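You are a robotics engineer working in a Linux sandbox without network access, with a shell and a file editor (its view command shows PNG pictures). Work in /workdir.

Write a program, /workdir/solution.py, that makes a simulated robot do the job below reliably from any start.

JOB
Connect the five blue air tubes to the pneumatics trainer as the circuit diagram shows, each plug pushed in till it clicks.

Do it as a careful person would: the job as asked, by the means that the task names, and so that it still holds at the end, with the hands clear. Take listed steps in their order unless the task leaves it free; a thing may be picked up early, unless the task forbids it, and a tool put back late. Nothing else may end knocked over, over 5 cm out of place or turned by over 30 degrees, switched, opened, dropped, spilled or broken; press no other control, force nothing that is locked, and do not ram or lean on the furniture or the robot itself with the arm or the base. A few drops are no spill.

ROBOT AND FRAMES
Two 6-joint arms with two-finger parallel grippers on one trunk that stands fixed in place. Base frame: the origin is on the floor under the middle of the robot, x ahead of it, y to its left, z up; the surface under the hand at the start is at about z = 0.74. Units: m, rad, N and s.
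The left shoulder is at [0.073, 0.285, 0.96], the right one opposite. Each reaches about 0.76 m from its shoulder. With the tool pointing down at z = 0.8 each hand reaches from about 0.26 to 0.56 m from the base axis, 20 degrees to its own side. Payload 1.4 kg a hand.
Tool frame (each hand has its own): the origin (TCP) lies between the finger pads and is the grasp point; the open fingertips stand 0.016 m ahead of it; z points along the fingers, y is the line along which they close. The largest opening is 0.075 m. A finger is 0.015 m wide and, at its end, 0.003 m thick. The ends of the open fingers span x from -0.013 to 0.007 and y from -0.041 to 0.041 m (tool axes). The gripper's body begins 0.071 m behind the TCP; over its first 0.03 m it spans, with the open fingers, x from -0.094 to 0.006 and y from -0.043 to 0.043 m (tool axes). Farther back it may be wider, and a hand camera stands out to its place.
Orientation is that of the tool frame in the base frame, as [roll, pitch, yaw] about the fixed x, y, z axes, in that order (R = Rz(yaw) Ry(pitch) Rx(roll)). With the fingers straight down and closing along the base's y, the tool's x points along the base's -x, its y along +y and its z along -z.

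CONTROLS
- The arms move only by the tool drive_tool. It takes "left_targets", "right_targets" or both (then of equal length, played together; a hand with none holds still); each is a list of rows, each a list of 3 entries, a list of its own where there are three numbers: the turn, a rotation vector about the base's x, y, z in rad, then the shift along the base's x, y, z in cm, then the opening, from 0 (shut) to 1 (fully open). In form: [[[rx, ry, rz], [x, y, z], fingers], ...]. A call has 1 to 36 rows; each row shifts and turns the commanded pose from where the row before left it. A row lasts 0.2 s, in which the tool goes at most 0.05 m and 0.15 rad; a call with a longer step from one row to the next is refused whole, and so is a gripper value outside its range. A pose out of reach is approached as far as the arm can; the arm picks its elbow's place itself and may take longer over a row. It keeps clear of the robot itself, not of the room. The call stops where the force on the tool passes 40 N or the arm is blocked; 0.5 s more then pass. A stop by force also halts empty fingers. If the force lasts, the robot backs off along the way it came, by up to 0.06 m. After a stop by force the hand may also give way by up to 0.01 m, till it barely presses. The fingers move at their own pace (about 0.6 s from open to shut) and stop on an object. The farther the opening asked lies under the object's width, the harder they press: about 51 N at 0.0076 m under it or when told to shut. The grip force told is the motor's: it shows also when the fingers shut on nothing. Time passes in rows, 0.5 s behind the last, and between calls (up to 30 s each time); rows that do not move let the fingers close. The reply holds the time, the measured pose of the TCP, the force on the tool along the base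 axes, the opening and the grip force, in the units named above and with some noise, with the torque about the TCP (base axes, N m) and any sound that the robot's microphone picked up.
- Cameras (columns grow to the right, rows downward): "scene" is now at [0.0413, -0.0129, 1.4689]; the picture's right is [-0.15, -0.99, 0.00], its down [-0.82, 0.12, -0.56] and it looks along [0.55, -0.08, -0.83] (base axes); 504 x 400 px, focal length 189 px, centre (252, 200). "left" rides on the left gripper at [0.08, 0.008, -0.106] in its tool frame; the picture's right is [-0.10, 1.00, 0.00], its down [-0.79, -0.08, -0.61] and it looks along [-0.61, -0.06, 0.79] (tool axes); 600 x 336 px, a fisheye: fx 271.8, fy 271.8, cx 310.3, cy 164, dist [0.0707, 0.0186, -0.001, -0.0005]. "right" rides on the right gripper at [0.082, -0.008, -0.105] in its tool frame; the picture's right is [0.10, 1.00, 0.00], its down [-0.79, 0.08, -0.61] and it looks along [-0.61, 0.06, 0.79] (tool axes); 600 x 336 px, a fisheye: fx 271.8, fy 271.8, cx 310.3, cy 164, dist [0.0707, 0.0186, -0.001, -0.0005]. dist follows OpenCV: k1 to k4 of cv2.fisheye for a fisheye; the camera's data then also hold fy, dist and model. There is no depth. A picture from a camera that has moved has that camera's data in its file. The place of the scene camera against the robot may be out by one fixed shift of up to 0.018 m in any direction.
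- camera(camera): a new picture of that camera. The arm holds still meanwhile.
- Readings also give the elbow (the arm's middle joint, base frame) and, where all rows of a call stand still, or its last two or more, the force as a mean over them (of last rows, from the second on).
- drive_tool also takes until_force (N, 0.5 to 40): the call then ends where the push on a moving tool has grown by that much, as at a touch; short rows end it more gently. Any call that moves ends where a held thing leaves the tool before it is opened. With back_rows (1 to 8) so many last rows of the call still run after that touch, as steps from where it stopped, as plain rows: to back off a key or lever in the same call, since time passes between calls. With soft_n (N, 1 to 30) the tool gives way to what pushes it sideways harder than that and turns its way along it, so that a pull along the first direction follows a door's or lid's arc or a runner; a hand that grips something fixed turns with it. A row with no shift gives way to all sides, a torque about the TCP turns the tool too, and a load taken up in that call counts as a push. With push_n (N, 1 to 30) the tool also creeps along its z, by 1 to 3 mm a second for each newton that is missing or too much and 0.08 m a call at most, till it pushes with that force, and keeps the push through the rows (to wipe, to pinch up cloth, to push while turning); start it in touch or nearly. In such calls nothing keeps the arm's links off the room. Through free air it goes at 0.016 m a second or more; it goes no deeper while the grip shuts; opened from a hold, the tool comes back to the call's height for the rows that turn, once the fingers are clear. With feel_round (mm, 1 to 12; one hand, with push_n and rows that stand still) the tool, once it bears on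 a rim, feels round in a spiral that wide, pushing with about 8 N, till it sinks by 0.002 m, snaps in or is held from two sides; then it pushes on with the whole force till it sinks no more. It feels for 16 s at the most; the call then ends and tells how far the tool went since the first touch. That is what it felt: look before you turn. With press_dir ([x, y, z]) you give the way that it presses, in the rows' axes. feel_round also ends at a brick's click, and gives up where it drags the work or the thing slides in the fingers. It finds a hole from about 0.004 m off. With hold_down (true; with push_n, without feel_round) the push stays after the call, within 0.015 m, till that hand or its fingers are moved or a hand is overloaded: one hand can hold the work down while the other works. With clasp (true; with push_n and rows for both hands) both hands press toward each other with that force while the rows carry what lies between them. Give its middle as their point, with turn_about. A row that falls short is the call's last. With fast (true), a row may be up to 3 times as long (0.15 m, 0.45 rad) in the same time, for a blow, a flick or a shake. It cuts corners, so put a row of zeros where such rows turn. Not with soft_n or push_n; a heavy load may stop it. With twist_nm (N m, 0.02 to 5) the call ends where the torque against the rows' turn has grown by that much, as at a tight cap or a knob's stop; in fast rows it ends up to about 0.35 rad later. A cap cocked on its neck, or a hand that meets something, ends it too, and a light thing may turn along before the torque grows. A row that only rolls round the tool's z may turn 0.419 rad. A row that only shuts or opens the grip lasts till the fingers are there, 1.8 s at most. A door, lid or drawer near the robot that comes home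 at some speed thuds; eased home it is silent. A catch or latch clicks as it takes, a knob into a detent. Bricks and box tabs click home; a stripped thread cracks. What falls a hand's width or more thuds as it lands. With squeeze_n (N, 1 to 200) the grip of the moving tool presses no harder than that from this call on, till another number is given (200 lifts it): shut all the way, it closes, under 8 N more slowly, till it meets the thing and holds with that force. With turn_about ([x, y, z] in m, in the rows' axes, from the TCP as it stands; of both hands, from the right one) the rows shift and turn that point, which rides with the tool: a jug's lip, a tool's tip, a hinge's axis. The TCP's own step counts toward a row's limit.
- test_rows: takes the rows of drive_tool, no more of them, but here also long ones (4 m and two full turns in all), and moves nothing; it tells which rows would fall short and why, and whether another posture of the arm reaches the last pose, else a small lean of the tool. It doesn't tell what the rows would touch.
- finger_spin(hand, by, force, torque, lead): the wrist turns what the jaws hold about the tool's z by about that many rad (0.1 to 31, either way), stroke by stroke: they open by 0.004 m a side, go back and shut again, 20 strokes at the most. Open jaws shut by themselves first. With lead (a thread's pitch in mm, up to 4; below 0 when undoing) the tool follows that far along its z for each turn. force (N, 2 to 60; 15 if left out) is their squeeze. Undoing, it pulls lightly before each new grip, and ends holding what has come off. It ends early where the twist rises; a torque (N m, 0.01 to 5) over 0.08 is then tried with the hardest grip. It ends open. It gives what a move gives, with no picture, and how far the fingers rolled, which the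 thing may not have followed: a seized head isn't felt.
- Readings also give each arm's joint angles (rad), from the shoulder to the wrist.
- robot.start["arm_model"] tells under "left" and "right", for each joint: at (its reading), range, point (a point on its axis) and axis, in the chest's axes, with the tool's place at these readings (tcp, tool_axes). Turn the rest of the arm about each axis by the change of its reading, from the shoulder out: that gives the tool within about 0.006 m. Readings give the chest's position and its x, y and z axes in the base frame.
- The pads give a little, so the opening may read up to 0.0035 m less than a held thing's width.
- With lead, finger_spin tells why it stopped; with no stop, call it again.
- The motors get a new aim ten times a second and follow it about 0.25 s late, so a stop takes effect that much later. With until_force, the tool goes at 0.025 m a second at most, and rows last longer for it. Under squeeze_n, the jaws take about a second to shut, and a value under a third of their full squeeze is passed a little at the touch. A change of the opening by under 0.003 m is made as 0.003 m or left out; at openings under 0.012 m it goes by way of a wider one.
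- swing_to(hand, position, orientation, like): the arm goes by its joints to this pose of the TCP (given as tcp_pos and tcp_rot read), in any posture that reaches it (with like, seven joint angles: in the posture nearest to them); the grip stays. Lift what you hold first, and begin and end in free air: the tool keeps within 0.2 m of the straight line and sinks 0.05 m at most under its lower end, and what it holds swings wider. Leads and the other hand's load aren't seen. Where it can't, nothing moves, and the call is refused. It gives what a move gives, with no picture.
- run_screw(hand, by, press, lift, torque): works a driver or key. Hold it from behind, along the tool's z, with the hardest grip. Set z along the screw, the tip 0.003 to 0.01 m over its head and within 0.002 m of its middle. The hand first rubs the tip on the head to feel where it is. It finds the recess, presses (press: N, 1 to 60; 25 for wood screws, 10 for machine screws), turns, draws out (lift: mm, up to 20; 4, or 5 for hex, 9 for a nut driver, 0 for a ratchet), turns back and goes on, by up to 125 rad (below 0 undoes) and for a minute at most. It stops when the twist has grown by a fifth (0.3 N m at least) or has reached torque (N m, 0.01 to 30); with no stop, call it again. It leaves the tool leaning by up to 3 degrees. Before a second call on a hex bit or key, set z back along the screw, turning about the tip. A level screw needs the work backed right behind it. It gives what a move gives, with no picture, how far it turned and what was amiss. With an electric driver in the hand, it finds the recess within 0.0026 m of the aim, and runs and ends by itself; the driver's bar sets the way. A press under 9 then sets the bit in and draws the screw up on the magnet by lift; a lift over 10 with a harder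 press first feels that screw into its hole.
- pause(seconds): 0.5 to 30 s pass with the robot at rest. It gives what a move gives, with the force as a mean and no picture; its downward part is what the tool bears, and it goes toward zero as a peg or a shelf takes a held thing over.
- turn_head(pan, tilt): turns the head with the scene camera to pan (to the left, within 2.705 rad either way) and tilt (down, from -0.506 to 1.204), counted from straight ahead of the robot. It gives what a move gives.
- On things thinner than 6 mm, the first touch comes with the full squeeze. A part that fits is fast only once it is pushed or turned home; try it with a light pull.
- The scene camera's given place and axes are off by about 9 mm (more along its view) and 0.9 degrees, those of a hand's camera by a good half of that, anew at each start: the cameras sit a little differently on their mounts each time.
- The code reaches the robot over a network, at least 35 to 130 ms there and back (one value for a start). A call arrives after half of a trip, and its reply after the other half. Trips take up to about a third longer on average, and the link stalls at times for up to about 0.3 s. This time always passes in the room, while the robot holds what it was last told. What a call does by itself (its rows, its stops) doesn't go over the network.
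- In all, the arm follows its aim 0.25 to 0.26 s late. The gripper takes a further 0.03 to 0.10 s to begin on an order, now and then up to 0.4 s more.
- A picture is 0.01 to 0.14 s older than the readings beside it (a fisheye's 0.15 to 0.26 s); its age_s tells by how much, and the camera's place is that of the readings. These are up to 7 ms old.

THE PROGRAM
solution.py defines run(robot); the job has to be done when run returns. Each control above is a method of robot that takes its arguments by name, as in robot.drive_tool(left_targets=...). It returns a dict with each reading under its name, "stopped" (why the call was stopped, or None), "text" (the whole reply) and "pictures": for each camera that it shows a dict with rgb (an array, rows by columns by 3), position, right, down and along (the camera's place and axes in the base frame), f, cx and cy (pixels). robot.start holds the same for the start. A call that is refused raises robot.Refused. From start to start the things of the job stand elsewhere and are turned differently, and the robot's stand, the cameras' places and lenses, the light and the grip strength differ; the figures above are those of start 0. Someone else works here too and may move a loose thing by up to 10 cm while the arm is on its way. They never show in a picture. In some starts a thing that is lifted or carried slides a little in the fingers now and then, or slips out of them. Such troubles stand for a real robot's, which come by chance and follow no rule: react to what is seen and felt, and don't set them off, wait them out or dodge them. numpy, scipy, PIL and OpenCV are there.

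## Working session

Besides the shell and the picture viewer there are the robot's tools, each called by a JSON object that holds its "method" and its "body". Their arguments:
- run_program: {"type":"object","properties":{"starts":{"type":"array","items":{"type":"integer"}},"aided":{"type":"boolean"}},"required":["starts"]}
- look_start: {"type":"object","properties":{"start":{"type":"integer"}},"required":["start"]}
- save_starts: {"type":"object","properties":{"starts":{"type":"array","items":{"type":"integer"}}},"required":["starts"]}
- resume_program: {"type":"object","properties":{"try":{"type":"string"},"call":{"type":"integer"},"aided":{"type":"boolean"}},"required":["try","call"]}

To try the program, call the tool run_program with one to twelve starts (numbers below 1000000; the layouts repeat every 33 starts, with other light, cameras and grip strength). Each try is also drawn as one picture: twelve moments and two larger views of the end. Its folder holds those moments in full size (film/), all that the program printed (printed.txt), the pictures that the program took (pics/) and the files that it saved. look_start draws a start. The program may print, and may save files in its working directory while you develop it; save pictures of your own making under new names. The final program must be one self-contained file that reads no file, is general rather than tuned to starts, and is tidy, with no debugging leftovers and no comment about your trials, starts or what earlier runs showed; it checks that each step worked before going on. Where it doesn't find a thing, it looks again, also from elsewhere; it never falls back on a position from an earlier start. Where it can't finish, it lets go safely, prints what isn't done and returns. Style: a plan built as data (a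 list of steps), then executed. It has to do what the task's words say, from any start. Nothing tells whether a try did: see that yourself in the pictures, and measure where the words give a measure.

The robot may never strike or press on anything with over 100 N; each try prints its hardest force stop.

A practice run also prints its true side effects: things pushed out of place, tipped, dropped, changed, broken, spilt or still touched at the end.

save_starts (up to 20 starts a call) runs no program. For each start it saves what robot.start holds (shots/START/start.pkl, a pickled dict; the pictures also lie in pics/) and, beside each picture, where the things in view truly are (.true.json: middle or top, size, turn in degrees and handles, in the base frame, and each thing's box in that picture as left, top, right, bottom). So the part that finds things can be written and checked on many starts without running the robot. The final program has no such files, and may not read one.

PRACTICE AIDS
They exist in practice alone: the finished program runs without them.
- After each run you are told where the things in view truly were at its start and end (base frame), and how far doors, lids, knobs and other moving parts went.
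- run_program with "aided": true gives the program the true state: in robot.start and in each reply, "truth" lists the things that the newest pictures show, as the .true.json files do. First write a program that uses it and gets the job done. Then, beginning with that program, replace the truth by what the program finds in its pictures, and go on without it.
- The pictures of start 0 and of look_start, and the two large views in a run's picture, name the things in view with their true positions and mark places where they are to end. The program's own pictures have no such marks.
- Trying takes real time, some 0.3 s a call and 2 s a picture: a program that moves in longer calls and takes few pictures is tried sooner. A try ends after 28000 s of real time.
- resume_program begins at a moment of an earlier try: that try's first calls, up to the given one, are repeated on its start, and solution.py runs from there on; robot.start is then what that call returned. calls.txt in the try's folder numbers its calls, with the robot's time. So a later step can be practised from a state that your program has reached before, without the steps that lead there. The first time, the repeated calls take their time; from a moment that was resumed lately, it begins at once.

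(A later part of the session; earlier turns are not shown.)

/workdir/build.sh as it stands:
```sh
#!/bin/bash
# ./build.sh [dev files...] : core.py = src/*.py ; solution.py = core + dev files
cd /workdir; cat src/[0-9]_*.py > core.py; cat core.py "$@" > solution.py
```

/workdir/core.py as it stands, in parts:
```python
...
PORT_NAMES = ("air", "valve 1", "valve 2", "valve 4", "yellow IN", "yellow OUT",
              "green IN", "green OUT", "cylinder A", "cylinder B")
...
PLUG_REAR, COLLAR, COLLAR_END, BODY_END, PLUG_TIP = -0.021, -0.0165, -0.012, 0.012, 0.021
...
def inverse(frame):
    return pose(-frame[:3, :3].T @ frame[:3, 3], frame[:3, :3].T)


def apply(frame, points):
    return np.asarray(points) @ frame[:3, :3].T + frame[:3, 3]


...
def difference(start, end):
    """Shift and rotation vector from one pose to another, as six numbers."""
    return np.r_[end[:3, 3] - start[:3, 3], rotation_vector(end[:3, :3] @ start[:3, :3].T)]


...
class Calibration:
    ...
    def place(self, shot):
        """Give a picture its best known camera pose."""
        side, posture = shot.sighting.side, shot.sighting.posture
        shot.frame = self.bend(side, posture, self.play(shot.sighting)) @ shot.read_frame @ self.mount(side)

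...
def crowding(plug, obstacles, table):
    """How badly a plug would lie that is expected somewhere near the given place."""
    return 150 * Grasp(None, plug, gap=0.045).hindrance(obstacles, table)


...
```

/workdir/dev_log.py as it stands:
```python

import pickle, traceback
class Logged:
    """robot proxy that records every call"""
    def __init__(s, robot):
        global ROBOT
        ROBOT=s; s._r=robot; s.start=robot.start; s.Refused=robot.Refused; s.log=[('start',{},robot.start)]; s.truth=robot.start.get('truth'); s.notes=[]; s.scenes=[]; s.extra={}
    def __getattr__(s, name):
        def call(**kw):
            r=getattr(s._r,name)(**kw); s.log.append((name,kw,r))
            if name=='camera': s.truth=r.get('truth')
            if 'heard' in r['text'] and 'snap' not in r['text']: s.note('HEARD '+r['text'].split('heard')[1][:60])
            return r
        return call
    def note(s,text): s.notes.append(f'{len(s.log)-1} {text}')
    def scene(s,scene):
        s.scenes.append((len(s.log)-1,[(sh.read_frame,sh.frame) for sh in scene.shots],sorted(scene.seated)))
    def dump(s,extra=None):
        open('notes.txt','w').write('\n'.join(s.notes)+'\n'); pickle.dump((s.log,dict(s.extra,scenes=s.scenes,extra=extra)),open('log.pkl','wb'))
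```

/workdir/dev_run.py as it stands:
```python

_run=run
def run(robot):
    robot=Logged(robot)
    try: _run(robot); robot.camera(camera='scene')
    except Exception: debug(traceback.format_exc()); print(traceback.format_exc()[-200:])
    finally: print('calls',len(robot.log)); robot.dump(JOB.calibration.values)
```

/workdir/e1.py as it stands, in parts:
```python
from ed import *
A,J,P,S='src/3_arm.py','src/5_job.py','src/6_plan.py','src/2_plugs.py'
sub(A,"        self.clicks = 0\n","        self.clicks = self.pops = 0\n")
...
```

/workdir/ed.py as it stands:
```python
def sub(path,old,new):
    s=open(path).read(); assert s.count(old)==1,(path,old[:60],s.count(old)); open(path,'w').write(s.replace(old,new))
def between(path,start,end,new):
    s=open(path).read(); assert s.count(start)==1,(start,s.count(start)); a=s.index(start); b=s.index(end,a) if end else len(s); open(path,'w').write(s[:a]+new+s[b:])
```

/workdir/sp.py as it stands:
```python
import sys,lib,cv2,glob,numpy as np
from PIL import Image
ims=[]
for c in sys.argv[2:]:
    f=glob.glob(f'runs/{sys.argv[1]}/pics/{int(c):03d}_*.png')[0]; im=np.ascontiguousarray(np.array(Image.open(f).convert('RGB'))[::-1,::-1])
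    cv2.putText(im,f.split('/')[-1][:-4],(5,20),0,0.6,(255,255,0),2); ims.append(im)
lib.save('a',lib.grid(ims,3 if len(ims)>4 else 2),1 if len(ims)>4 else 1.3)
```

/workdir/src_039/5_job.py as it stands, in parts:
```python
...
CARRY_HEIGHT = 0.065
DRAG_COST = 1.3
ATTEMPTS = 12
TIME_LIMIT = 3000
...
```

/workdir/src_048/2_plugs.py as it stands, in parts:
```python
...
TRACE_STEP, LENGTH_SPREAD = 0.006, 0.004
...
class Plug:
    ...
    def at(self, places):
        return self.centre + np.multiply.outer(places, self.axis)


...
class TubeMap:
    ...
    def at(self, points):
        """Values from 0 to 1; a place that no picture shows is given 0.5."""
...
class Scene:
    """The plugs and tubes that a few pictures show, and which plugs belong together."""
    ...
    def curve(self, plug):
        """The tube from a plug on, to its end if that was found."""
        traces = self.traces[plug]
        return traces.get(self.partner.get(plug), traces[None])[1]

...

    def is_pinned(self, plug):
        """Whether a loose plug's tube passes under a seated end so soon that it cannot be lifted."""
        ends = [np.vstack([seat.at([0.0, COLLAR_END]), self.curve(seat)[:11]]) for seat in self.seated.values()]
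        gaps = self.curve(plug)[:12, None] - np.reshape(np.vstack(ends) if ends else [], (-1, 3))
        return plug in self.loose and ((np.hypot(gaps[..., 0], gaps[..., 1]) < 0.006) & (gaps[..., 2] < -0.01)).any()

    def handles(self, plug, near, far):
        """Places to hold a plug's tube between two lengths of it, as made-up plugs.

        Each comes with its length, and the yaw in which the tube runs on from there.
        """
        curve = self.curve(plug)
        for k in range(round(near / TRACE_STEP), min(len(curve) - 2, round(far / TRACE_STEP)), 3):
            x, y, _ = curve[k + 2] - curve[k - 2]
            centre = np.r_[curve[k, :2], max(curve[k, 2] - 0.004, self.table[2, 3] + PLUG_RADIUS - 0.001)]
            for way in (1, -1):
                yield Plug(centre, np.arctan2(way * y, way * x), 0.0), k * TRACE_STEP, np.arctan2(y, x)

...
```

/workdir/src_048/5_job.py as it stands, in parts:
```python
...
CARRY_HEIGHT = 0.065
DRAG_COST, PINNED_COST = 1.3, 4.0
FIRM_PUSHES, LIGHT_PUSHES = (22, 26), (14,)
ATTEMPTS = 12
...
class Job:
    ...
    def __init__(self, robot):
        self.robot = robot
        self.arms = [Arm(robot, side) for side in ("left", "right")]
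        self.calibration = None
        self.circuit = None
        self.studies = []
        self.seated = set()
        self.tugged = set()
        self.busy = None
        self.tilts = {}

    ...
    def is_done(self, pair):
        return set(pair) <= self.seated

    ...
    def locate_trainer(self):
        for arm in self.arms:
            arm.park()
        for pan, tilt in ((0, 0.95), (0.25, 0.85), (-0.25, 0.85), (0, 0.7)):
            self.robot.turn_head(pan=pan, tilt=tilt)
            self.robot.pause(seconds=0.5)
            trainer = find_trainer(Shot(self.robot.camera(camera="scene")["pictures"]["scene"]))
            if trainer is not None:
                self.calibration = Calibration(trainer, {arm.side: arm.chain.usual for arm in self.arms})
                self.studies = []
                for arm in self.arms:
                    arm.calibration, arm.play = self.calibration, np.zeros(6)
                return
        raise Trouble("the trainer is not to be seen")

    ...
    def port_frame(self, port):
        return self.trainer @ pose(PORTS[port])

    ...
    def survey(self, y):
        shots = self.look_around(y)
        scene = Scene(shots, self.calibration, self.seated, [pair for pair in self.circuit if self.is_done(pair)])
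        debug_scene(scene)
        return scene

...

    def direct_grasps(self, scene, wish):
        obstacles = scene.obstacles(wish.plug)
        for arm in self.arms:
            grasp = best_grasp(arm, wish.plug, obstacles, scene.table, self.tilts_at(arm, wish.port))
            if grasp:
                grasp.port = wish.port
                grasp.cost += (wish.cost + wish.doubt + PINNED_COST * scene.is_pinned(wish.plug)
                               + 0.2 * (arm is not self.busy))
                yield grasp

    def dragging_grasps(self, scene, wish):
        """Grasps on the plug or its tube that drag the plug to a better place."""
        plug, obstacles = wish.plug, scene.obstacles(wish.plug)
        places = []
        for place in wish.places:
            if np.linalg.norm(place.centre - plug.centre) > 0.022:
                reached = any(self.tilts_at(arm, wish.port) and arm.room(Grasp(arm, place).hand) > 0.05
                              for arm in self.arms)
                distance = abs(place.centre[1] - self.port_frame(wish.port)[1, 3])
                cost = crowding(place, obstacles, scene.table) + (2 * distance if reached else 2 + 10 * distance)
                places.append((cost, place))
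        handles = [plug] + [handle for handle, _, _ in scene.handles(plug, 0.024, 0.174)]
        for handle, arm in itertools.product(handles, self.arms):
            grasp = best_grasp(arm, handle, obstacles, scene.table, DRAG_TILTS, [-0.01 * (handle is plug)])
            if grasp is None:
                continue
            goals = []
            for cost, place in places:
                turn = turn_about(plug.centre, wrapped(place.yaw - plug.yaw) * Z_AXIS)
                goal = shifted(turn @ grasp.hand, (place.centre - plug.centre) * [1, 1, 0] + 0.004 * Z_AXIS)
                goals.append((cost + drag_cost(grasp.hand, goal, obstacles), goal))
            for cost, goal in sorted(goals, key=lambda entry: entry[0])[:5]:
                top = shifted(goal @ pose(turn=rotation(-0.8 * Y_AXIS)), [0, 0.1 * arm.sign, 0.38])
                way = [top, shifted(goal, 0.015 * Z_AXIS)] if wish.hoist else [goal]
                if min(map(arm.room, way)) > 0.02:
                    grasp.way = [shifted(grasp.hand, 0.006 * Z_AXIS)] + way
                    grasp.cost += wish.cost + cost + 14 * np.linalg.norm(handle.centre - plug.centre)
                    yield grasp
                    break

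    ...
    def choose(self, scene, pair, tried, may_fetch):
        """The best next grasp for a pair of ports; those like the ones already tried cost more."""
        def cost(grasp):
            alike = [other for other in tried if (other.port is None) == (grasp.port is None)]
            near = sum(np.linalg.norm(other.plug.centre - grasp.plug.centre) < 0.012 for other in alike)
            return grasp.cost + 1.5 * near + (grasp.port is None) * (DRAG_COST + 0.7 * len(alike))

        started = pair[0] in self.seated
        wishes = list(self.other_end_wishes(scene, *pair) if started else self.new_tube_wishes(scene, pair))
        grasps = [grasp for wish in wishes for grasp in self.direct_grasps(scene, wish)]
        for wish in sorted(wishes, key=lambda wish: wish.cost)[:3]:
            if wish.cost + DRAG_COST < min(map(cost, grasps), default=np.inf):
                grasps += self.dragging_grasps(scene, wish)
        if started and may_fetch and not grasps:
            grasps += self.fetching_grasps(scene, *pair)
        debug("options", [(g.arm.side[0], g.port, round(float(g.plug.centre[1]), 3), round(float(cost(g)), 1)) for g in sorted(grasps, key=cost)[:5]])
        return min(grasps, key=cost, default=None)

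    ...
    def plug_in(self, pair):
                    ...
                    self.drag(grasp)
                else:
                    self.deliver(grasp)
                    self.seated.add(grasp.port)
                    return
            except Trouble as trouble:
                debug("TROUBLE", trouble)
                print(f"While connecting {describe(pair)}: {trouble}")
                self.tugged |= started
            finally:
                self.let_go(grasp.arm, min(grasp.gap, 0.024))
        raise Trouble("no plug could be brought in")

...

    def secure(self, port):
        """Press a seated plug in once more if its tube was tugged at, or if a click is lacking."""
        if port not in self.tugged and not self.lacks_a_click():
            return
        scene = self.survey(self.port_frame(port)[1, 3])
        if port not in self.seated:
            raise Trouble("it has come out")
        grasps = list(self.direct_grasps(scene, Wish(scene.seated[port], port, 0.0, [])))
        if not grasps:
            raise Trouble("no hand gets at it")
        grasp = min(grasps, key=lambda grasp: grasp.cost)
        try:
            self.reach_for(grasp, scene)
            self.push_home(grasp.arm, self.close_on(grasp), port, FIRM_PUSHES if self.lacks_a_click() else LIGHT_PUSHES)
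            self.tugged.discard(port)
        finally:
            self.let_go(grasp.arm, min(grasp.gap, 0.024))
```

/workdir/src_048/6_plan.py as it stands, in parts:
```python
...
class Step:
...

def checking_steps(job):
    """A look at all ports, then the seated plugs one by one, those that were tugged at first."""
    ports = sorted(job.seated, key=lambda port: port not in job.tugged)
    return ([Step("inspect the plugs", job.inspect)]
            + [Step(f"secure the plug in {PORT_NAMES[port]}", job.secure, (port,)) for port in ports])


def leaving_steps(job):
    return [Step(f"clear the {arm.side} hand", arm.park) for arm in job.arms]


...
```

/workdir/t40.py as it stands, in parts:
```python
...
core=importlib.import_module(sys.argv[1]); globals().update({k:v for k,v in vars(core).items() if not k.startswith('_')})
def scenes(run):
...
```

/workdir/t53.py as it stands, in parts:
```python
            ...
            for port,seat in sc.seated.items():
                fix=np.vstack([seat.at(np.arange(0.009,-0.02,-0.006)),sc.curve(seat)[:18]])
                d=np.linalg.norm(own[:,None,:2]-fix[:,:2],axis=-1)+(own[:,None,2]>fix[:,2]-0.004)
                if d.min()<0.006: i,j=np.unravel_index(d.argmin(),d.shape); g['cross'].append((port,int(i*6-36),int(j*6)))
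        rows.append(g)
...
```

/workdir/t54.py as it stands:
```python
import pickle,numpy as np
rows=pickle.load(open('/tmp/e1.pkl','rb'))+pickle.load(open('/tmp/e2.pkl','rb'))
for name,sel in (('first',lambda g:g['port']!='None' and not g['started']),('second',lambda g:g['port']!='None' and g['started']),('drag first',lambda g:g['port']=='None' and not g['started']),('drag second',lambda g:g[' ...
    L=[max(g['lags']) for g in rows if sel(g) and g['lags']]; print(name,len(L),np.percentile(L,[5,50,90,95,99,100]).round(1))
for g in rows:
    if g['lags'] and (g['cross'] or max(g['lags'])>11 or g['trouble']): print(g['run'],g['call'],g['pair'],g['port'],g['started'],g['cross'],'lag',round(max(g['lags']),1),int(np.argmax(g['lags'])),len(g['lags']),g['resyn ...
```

View /workdir/v/a.png

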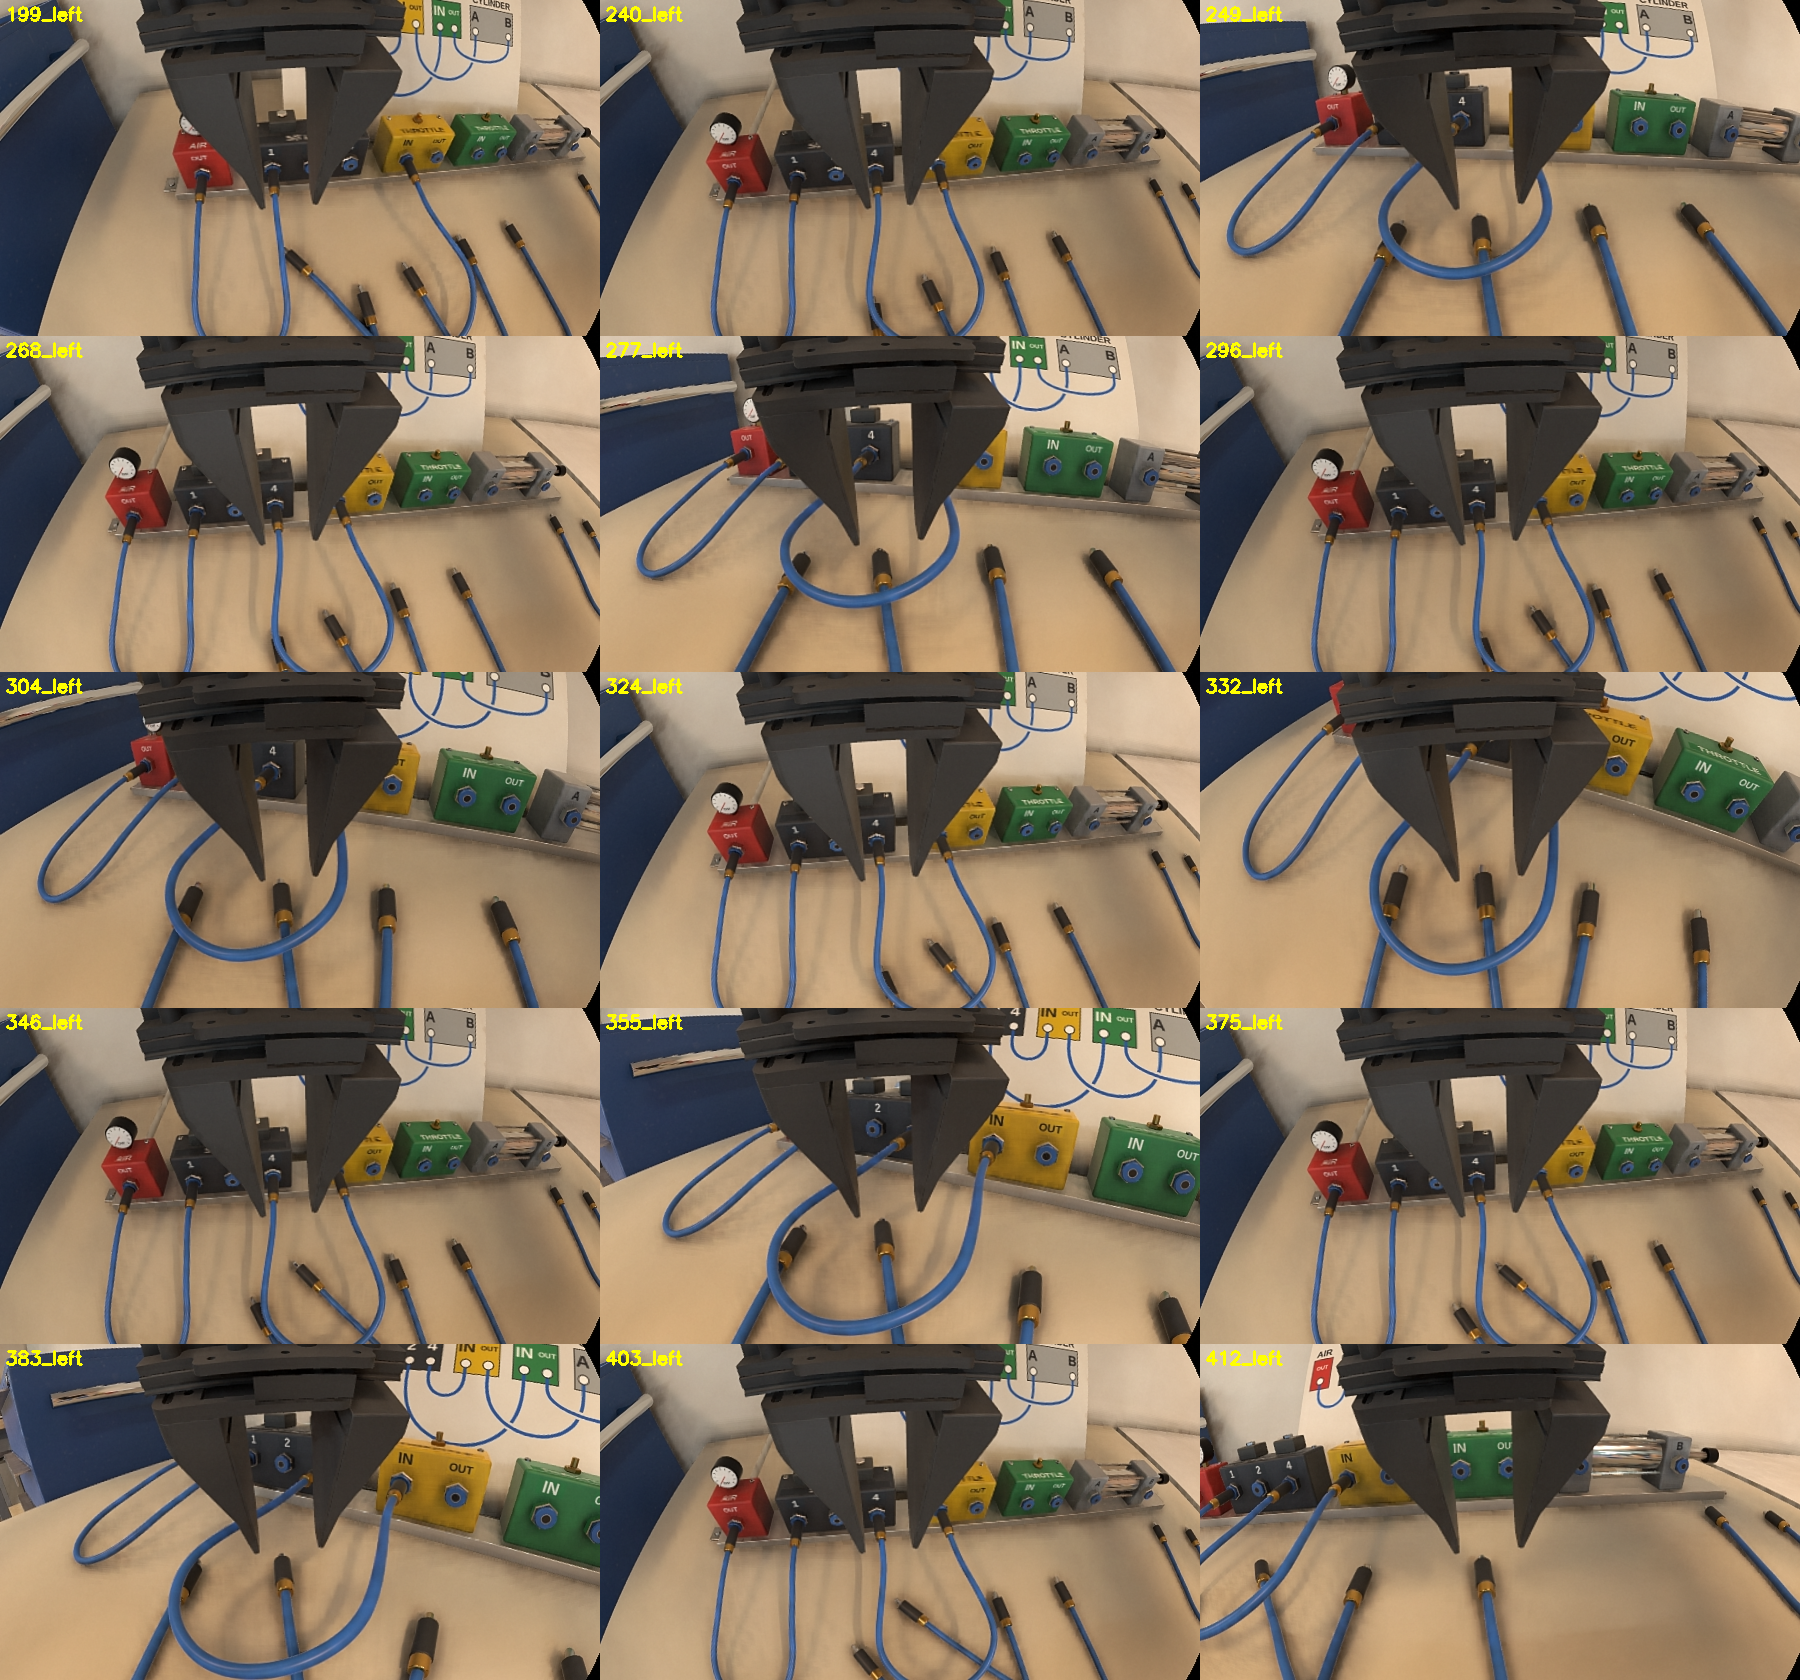

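```bash
cd /workdir; export OMP_NUM_THREADS=1 OPENBLAS_NUM_THREADS=1; ./build.sh dev_log.py dev_run.py; cp solution_048.py solution.py
sed -e 's/sc.curve(seat)\[:18\]/sc.curve(seat)[:32 if sc.partner.get(seat) in sc.seated.values() else 18]/' -e "s/g\['cross'\].append((port,int(i\*6-36),int(j\*6)))/g['cross'].append((port,'J' if sc.partner.get(seat) in sc.seated.values() else 'h',int(i*6-36),int(j*6)))/" t53.py > t56.py; grep -n "cross'\].append\|:32" t56.py
R=$(ls -d runs/03[0-2]_* runs/042_* | xargs -n1 basename); A=$(echo $R | cut -d' ' -f1-15); B=$(echo $R | cut -d' ' -f16-); (timeout 560 python3 t56.py /tmp/e1.pkl $A > /tmp/o1 2>&1 &  timeout 560 python3 t56.py /tmp/e2.pkl $B > /tmp/o2 2>&1; wait); tail -3 /tmp/o1 /tmp/o2; ls -la /tmp/e1.pkl /tmp/e2.pkl; python3 t54.py
```

```text
23:                fix=np.vstack([seat.at(np.arange(0.009,-0.02,-0.006)),sc.curve(seat)[:32 if sc.partner.get(seat) in sc.seated.values() else 18]])
25:                if d.min()<0.006: i,j=np.unravel_index(d.argmin(),d.shape); g['cross'].append((port,'J' if sc.partner.get(seat) in sc.seated.values() else 'h',int(i*6-36),int(j*6)))
-rw-r--r-- 1 agent agent 50500 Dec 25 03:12 /tmp/e1.pkl
-rw-r--r-- 1 agent agent 48214 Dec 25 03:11 /tmp/e2.pkl
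first 151 [ 3.7  5.6  8.5 10.7 22.2 23.9]
second 146 [ 3.8  5.7  8.4  9.5 13.5 14.6]
drag first 4 [3.3 4.6 7.1 7.4 7.7 7.8]
drag second 32 [ 2.9  4.9  9.4 10.1 11.2 11.3]
030_start34 151 (4, 3) 3 True [(1, 'J', -36, 90)] lag 6.9 7 10 0 
030_start34 231 (2, 6) 6 True [(3, 'J', 84, 204), (4, 'J', 24, 156)] lag 5.0 6 10 0 
030_start51 273 (6, 2) 2 True [(4, 'J', 36, 162)] lag 6.8 6 10 0 
030_start52 257 (6, 2) 2 True [(4, 'J', 30, 162)] lag 7.6 6 10 0 
030_start52 383 (7, 9) None False [] lag 7.8 5 26 0 the fingers have lost their hold
030_start55 266 (6, 2) 2 True [(4, 'J', 30, 120)] lag 7.1 6 17 0 
030_start57 378 (8, 5) 5 True [(6, 'J', -30, 138)] lag 8.4 8 10 0 
030_start57 466 (9, 7) None True [] lag 11.3 3 4 0 
030_start58 407 (5, 8) 8 False [] lag 23.9 8 9 0 the tube is caught
030_start58 620 (2, 6) 6 True [(4, 'J', 96, 138), (5, 'J', 6, 150)] lag 8.2 2 8 0 
030_start63 228 (6, 2) 2 True [(3, 'J', -36, 144), (4, 'J', 36, 174)] lag 4.8 1 11 1 
031_start101 234 (2, 6) 6 True [(3, 'J', 84, 198), (4, 'J', 12, 138)] lag 9.9 0 10 0 
031_start108 237 (6, 2) 2 True [(4, 'J', 30, 120)] lag 8.3 2 10 0 
031_start109 259 (2, 6) 6 True [(3, 'J', 78, 198), (4, 'J', 24, 162)] lag 4.5 0 10 0 
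031_start111 45 (0, 1) 0 False [] lag 5.8 0 9 5 the left hand does not get where it should
031_start111 87 (0, 1) 0 False [] lag 23.3 0 1 0 the tube is caught
031_start113 405 (9, 7) 7 True [(8, 'J', -30, 144)] lag 14.6 9 16 1 
031_start114 168 (3, 4) 3 False [(1, 'J', 108, 180)] lag 6.5 2 9 0 
031_start114 330 (2, 6) 6 True [(3, 'J', 84, 204), (4, 'J', 30, 156)] lag 6.7 2 10 0 
031_start132 254 (6, 2) 2 True [(4, 'J', 30, 126)] lag 8.8 2 10 0 
031_start132 298 (5, 8) 5 False [(6, 'J', 72, 126)] lag 11.2 5 9 0 
032_start115 300 (6, 2) 2 True [(4, 'J', 36, 168)] lag 5.8 7 11 0 
032_start116 126 (3, 4) 3 False [(0, 'J', 144, 174)] lag 6.4 10 19 0 the plug does not go into valve 4
032_start119 230 (2, 6) 6 True [(3, 'J', 96, 192), (4, 'J', 18, 132)] lag 8.8 0 10 0 
032_start120 311 (5, 8) 5 False [(2, 'J', 96, 186), (3, 'J', 138, 204), (4, 'J', 36, 96)] lag 8.6 2 9 0 
032_start122 142 (3, 4) 3 False [(1, 'J', 126, 144)] lag 6.7 0 10 0 
032_start126 230 (2, 6) 6 True [(4, 'J', 42, 186)] lag 6.1 6 10 0 
032_start126 348 (8, 5) 5 True [(6, 'J', -36, 120)] lag 9.2 13 17 1 
032_start126 481 (7, 9) 9 False [(5, 'J', 48, 174)] lag 21.2 8 9 0 the tube is caught
032_start126 514 (7, 9) 9 False [(5, 'J', 60, 192)] lag 20.7 8 9 0 the tube is caught
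032_start126 542 (7, 9) 7 False [(6, 'J', -36, 150)] lag 11.1 2 10 0 
032_start127 238 (6, 2) 2 True [(4, 'J', 24, 102)] lag 10.3 1 2 0 the fingers have lost their hold
032_start127 282 (6, 2) 2 True [(4, 'J', 36, 156)] lag 7.7 6 10 0 
032_start130 161 (4, 3) 3 True [(1, 'J', -36, 78)] lag 6.9 1 9 0 
032_start130 240 (6, 2) 2 True [(4, 'J', 24, 144)] lag 7.4 1 9 0 
032_start130 344 (8, 5) 5 True [(6, 'J', -36, 168)] lag 13.4 2 11 0 
032_start131 239 (2, 6) 6 True [(3, 'J', 102, 192), (4, 'J', 18, 120)] lag 8.2 2 10 0 
042_start1108 266 (6, 2) 2 True [(4, 'J', 30, 156)] lag 8.9 6 10 0 
042_start1108 396 (8, 5) 5 True [(6, 'J', 36, 114)] lag 11.3 5 9 0 
042_start1108 433 (7, 9) 7 False [(8, 'J', 96, 114)] lag 5.0 7 13 0 
042_start1132 392 (5, 8) 8 False [(6, 'J', 60, 162)] lag 12.0 5 13 0 
042_start1132 457 (8, 5) 5 True [(6, 'J', -36, 174)] lag 11.9 10 17 1 
042_start1132 610 (9, 7) 7 True [(8, 'J', -36, 120)] lag 13.6 9 17 2 tail: option used in invalid context -- 3
```

```bash
cd /workdir; python3 sp.py 048_start1179 307 315 340 359 367 376 397 405 424 438 457 465 494 503 533 541 618 632
```

```text
(no output)
```

View /workdir/v/a.png

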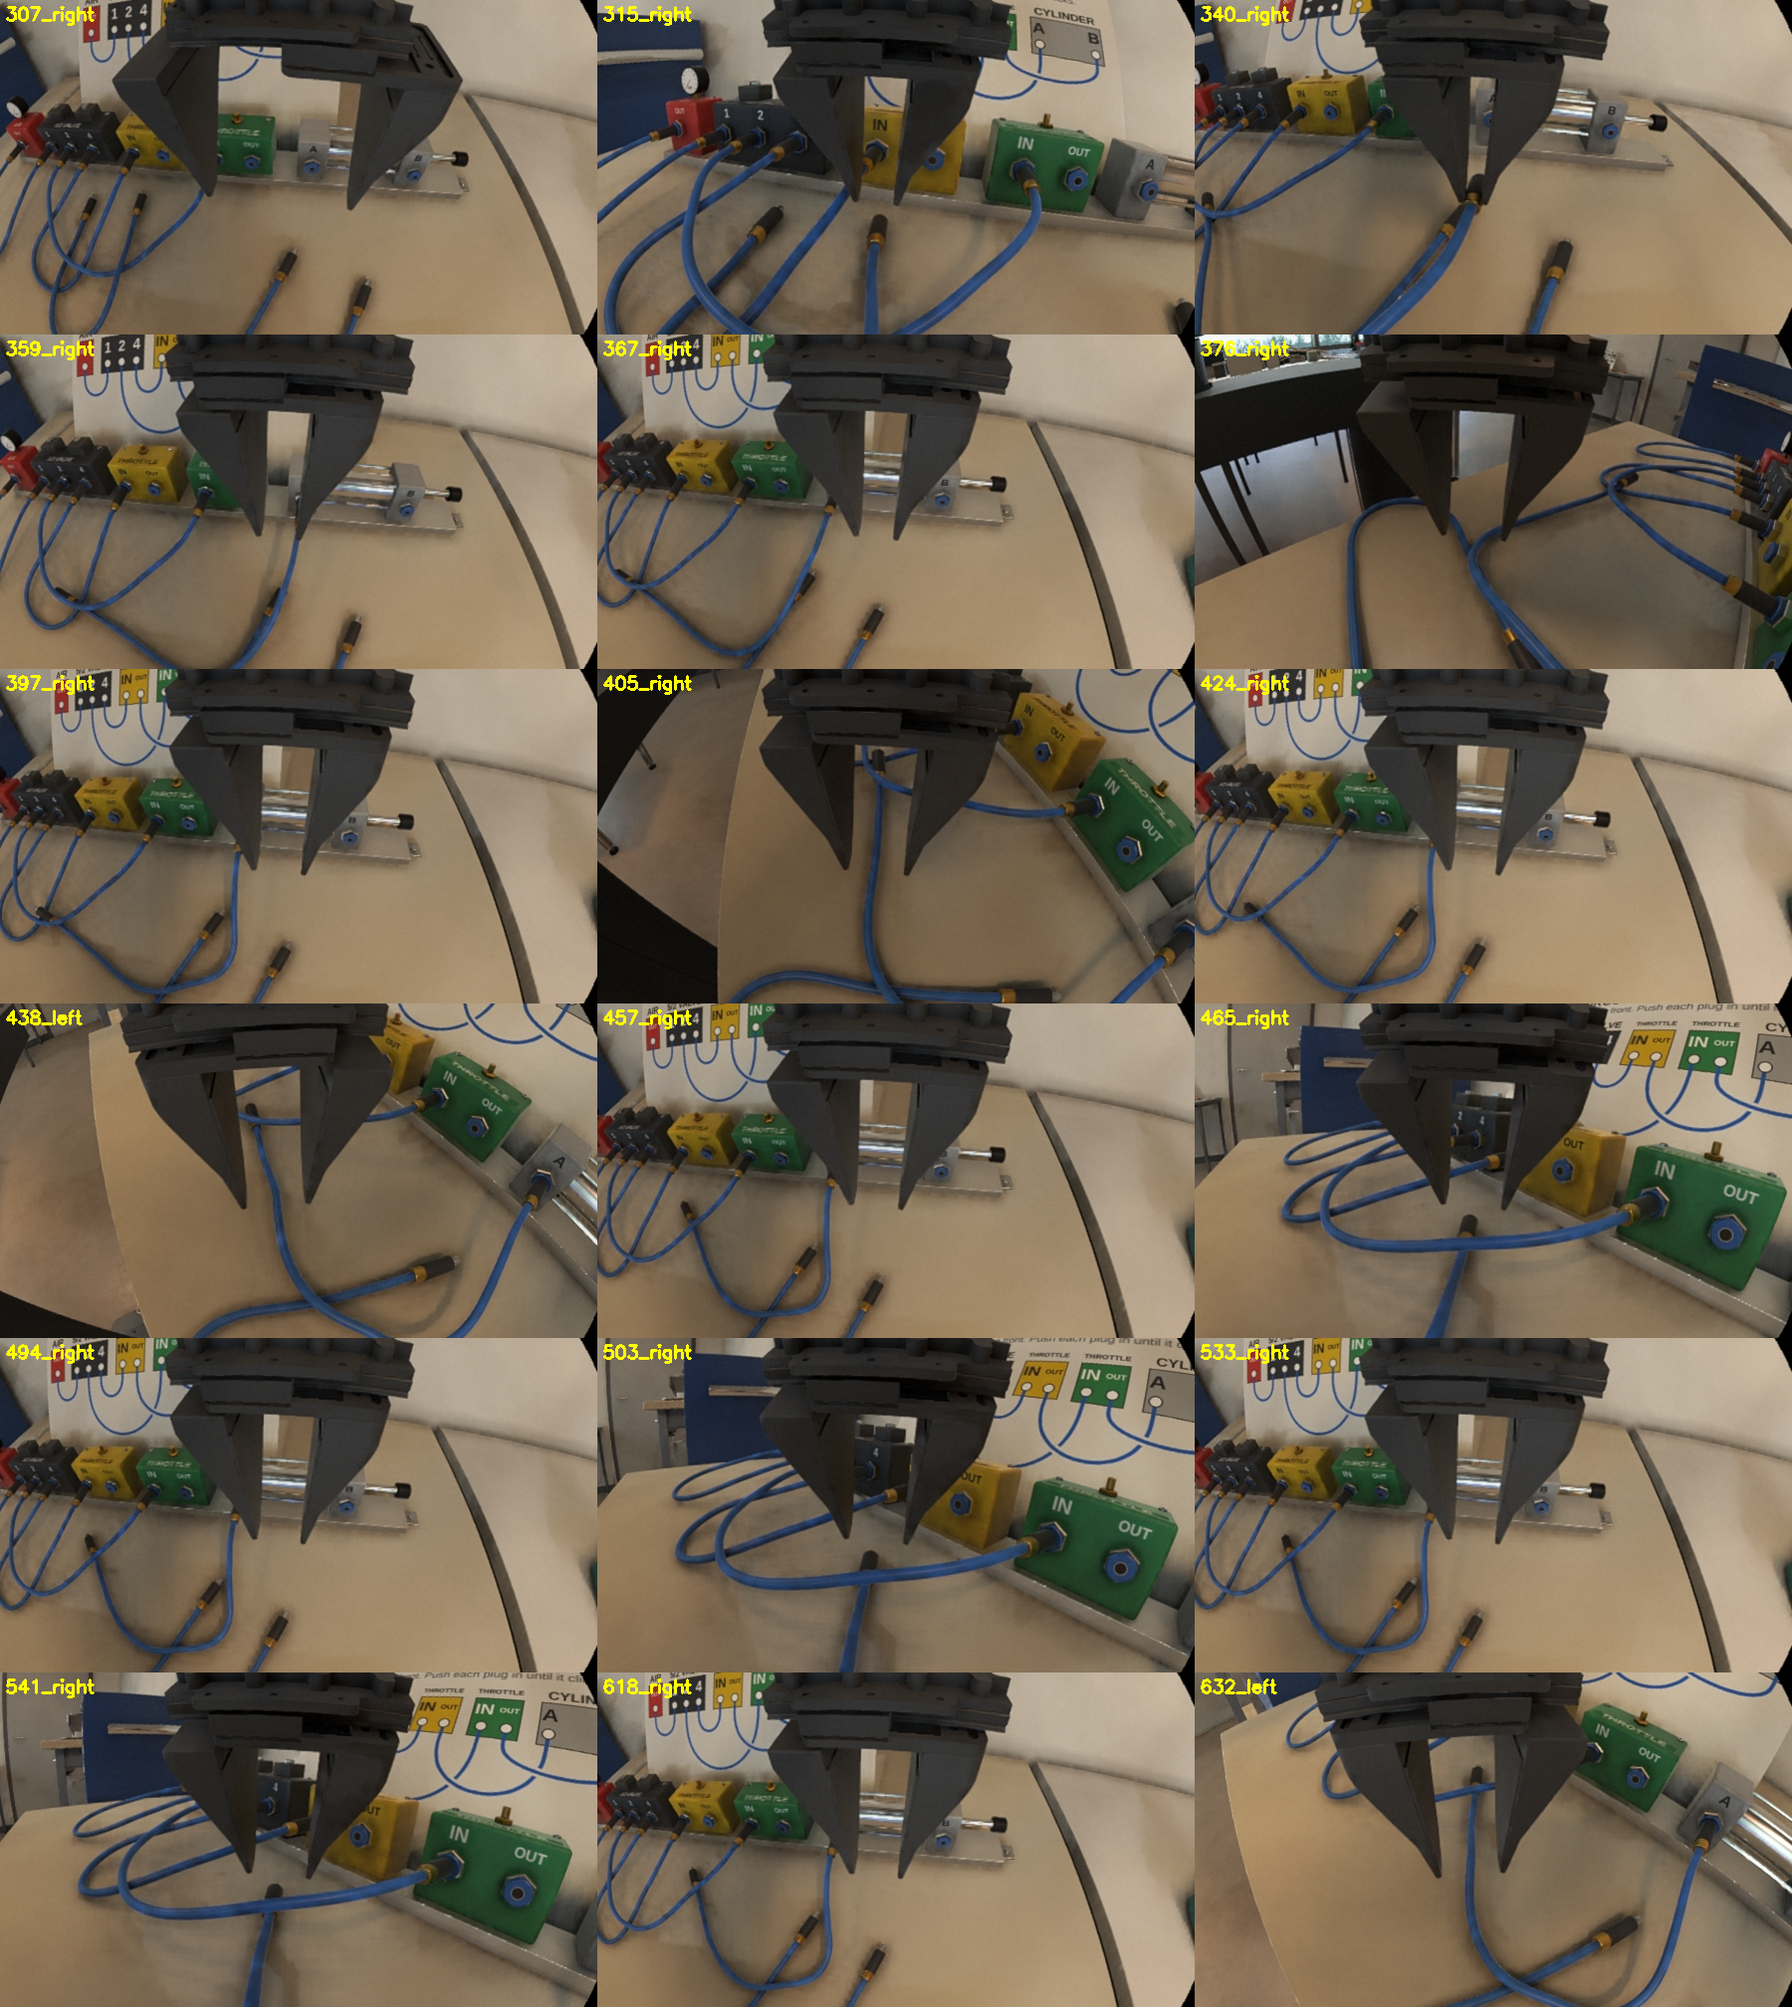

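```bash
cd /workdir; cp core.py core_old.py; cat > e2.py <<'E'
from ed import *
A,J,P,S='src/3_arm.py','src/5_job.py','src/6_plan.py','src/2_plugs.py'
between(S,'    def is_pinned(','    def handles(','''    def pinning(self, points):
        """How hard a piece of tube is to lift: very under a seated end, a little under a hanging bow."""
        worst = 0.0
        for seat in self.seated.values():
            is_joined = self.partner.get(seat) in self.seated.values()
            tube = np.vstack([seat.at([0.0, COLLAR_END]), self.curve(seat)[:32 if is_joined else 11]])
            x, y, z = np.moveaxis(tube - points[:, None], -1, 0)
            is_over = ((np.hypot(x, y) < 0.006) & (z > 0.004)).any(0)
            worst = max(worst, 4.0 * is_over[:13].any(), 0.5 * is_over.any())
        return worst

''')
sub(J,"DRAG_COST, PINNED_COST = 1.3, 4.0\n","DRAG_COST = 1.3\n")
sub(J,"        self.tugged = set()\n","")
sub(J,"                self.tugged |= started\n","")
between(J,'    def direct_grasps(','        for arm in self.arms:\n            grasp = best_grasp','''    def direct_grasps(self, scene, wish, caution=0):
        """Grasps that take the plug to its port; `caution` weighs what lies over its tube."""
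        obstacles = scene.obstacles(wish.plug)
        cost = wish.cost + wish.doubt + caution * scene.pinning(scene.curve(wish.plug)[:12])
''')
sub(J,'''                grasp.cost += (wish.cost + wish.doubt + PINNED_COST * scene.is_pinned(wish.plug)
                               + 0.2 * (arm is not self.busy))
''','''                grasp.cost += cost + 0.2 * (arm is not self.busy)
''')
sub(J,"    def dragging_grasps(self, scene, wish):","    def dragging_grasps(self, scene, wish, caution):")
sub(J,'''                cost = crowding(place, obstacles, scene.table) + (2 * distance if reached else 2 + 10 * distance)
''','''                cost = (crowding(place, obstacles, scene.table) + (2 * distance if reached else 2 + 10 * distance)
                        + caution * scene.pinning(place.at(PLUG_REAR - TRACE_STEP * np.arange(12))))
''')
sub(J,'''        grasps = [grasp for wish in wishes for grasp in self.direct_grasps(scene, wish)]
''','''        caution = 1 + 3 * sum(grasp.port is not None for grasp in tried)
        grasps = [grasp for wish in wishes for grasp in self.direct_grasps(scene, wish, caution)]
''')
sub(J,"self.dragging_grasps(scene, wish)","self.dragging_grasps(scene, wish, caution)")
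between(J,'    def secure(','        scene = self.survey(self.port_frame(port)[1, 3])\n        if port not in','''    def secure(self, port):
        """Press a seated plug in once more, since a pull on its tube may have eased it out a little."""
''')
sub(J,"            self.tugged.discard(port)\n","")
between(P,'def checking_steps','def leaving_steps','''def checking_steps(job):
    return ([Step(f"secure the plug in {PORT_NAMES[port]}", job.secure, (port,)) for port in sorted(job.seated)]
            + [Step("inspect the plugs", job.inspect)])


''')
E
PYTHONPATH=. python3 e2.py; ./build.sh dev_log.py dev_run.py; cp solution_048.py solution.py; cat > t57.py <<'E'
"""compare choices of core_old and core on logged scenes"""
import sys,re,pickle,types,numpy as np,core,core_old
runs=sys.argv[1:]; sys.argv[1:]=['core']
import t40
core.debug=core_old.debug=lambda *a:None
core.debug_partner=core_old.debug_partner=lambda *a:None
def show(g,sc):
    if g is None: return 'none'
    return f"{g.arm.side[0]} {g.port} {core.apply(core.inverse(sc.table),g.plug.centre)[:2].round(3)} c{g.cost:.1f}"+('' if g.way is None else f" by {core.difference(g.hand,g.way[-1])[[0,1,5]].round(2)}")
for run in runs:
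    G={}
    for l in open(f'runs/{run}/notes.txt'):
        m=re.match(r'(\d+) GRASP \[(\d), (\d)\] (\w+) (\w+)',l)
        if m: G[int(m[1])]=(int(m[2]),int(m[3]))
    n=0
    for call,job,shots,T in t40.scenes(run):
        if call not in G or len(job.seated)<2: continue
        sc=core.Scene(shots,job.calibration,job.seated,[p for p in job.circuit if job.is_done(p)]); n+=1
        new=job.choose(sc,list(G[call]),[],False)
        keep=sc.pinning; sc.pinning=lambda p:0.0
        old=job.choose(sc,list(G[call]),[],False); sc.pinning=keep
        a,b=show(old,sc),show(new,sc)
        if re.sub(r'c[\d.]+','',a)!=re.sub(r'c[\d.]+','',b): print(run,call,G[call],a,'=>',b,flush=True)
    print(run,n,flush=True)
E
export OMP_NUM_THREADS=1 OPENBLAS_NUM_THREADS=1
R=$(ls -d runs/03[0-2]_* runs/042_* | xargs -n1 basename); A=$(echo $R | cut -d' ' -f1-15); B=$(echo $R | cut -d' ' -f16-); (timeout 570 python3 t57.py $A > /tmp/o1 2>&1 &  timeout 570 python3 t57.py $B > /tmp/o2 2>&1; wait); cat /tmp/o1 /tmp/o2 | grep -v '^[0-9a-z_]* [0-9]*$'; cat /tmp/o1 /tmp/o2 | grep '^[0-9a-z_]* [0-9]*$' | awk '{n+=$2;k++}END{print k,n}'
```

```text
030_start52 383 (7, 9) r None [-0.124 -0.388] c3.1 by [ 0.07 -0.03  0.  ] => r None [-0.124 -0.388] c3.4 by [ 0.07 -0.    0.  ]
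032_start115 279 (6, 2) l 2 [-0.063 -0.227] c2.6 => l None [-0.148 -0.275] c2.3 by [-0.03 -0.01  0.4 ]
032_start120 311 (5, 8) r 5 [-0.047 -0.275] c1.3 => r 8 [-0.091 -0.348] c2.0
042_start1132 368 (5, 8) r None [-0.178 -0.304] c3.6 by [ 0.01  0.01 -1.2 ] => l None [-0.207 -0.231] c3.8 by [ 0.01  0.11 -0.96]
29 276
```

```bash
cd /workdir; ./build.sh dev_log.py dev_run.py; df -h /workdir | tail -1
```

```text
/dev/vda        252G   12G   70G  15% /
```

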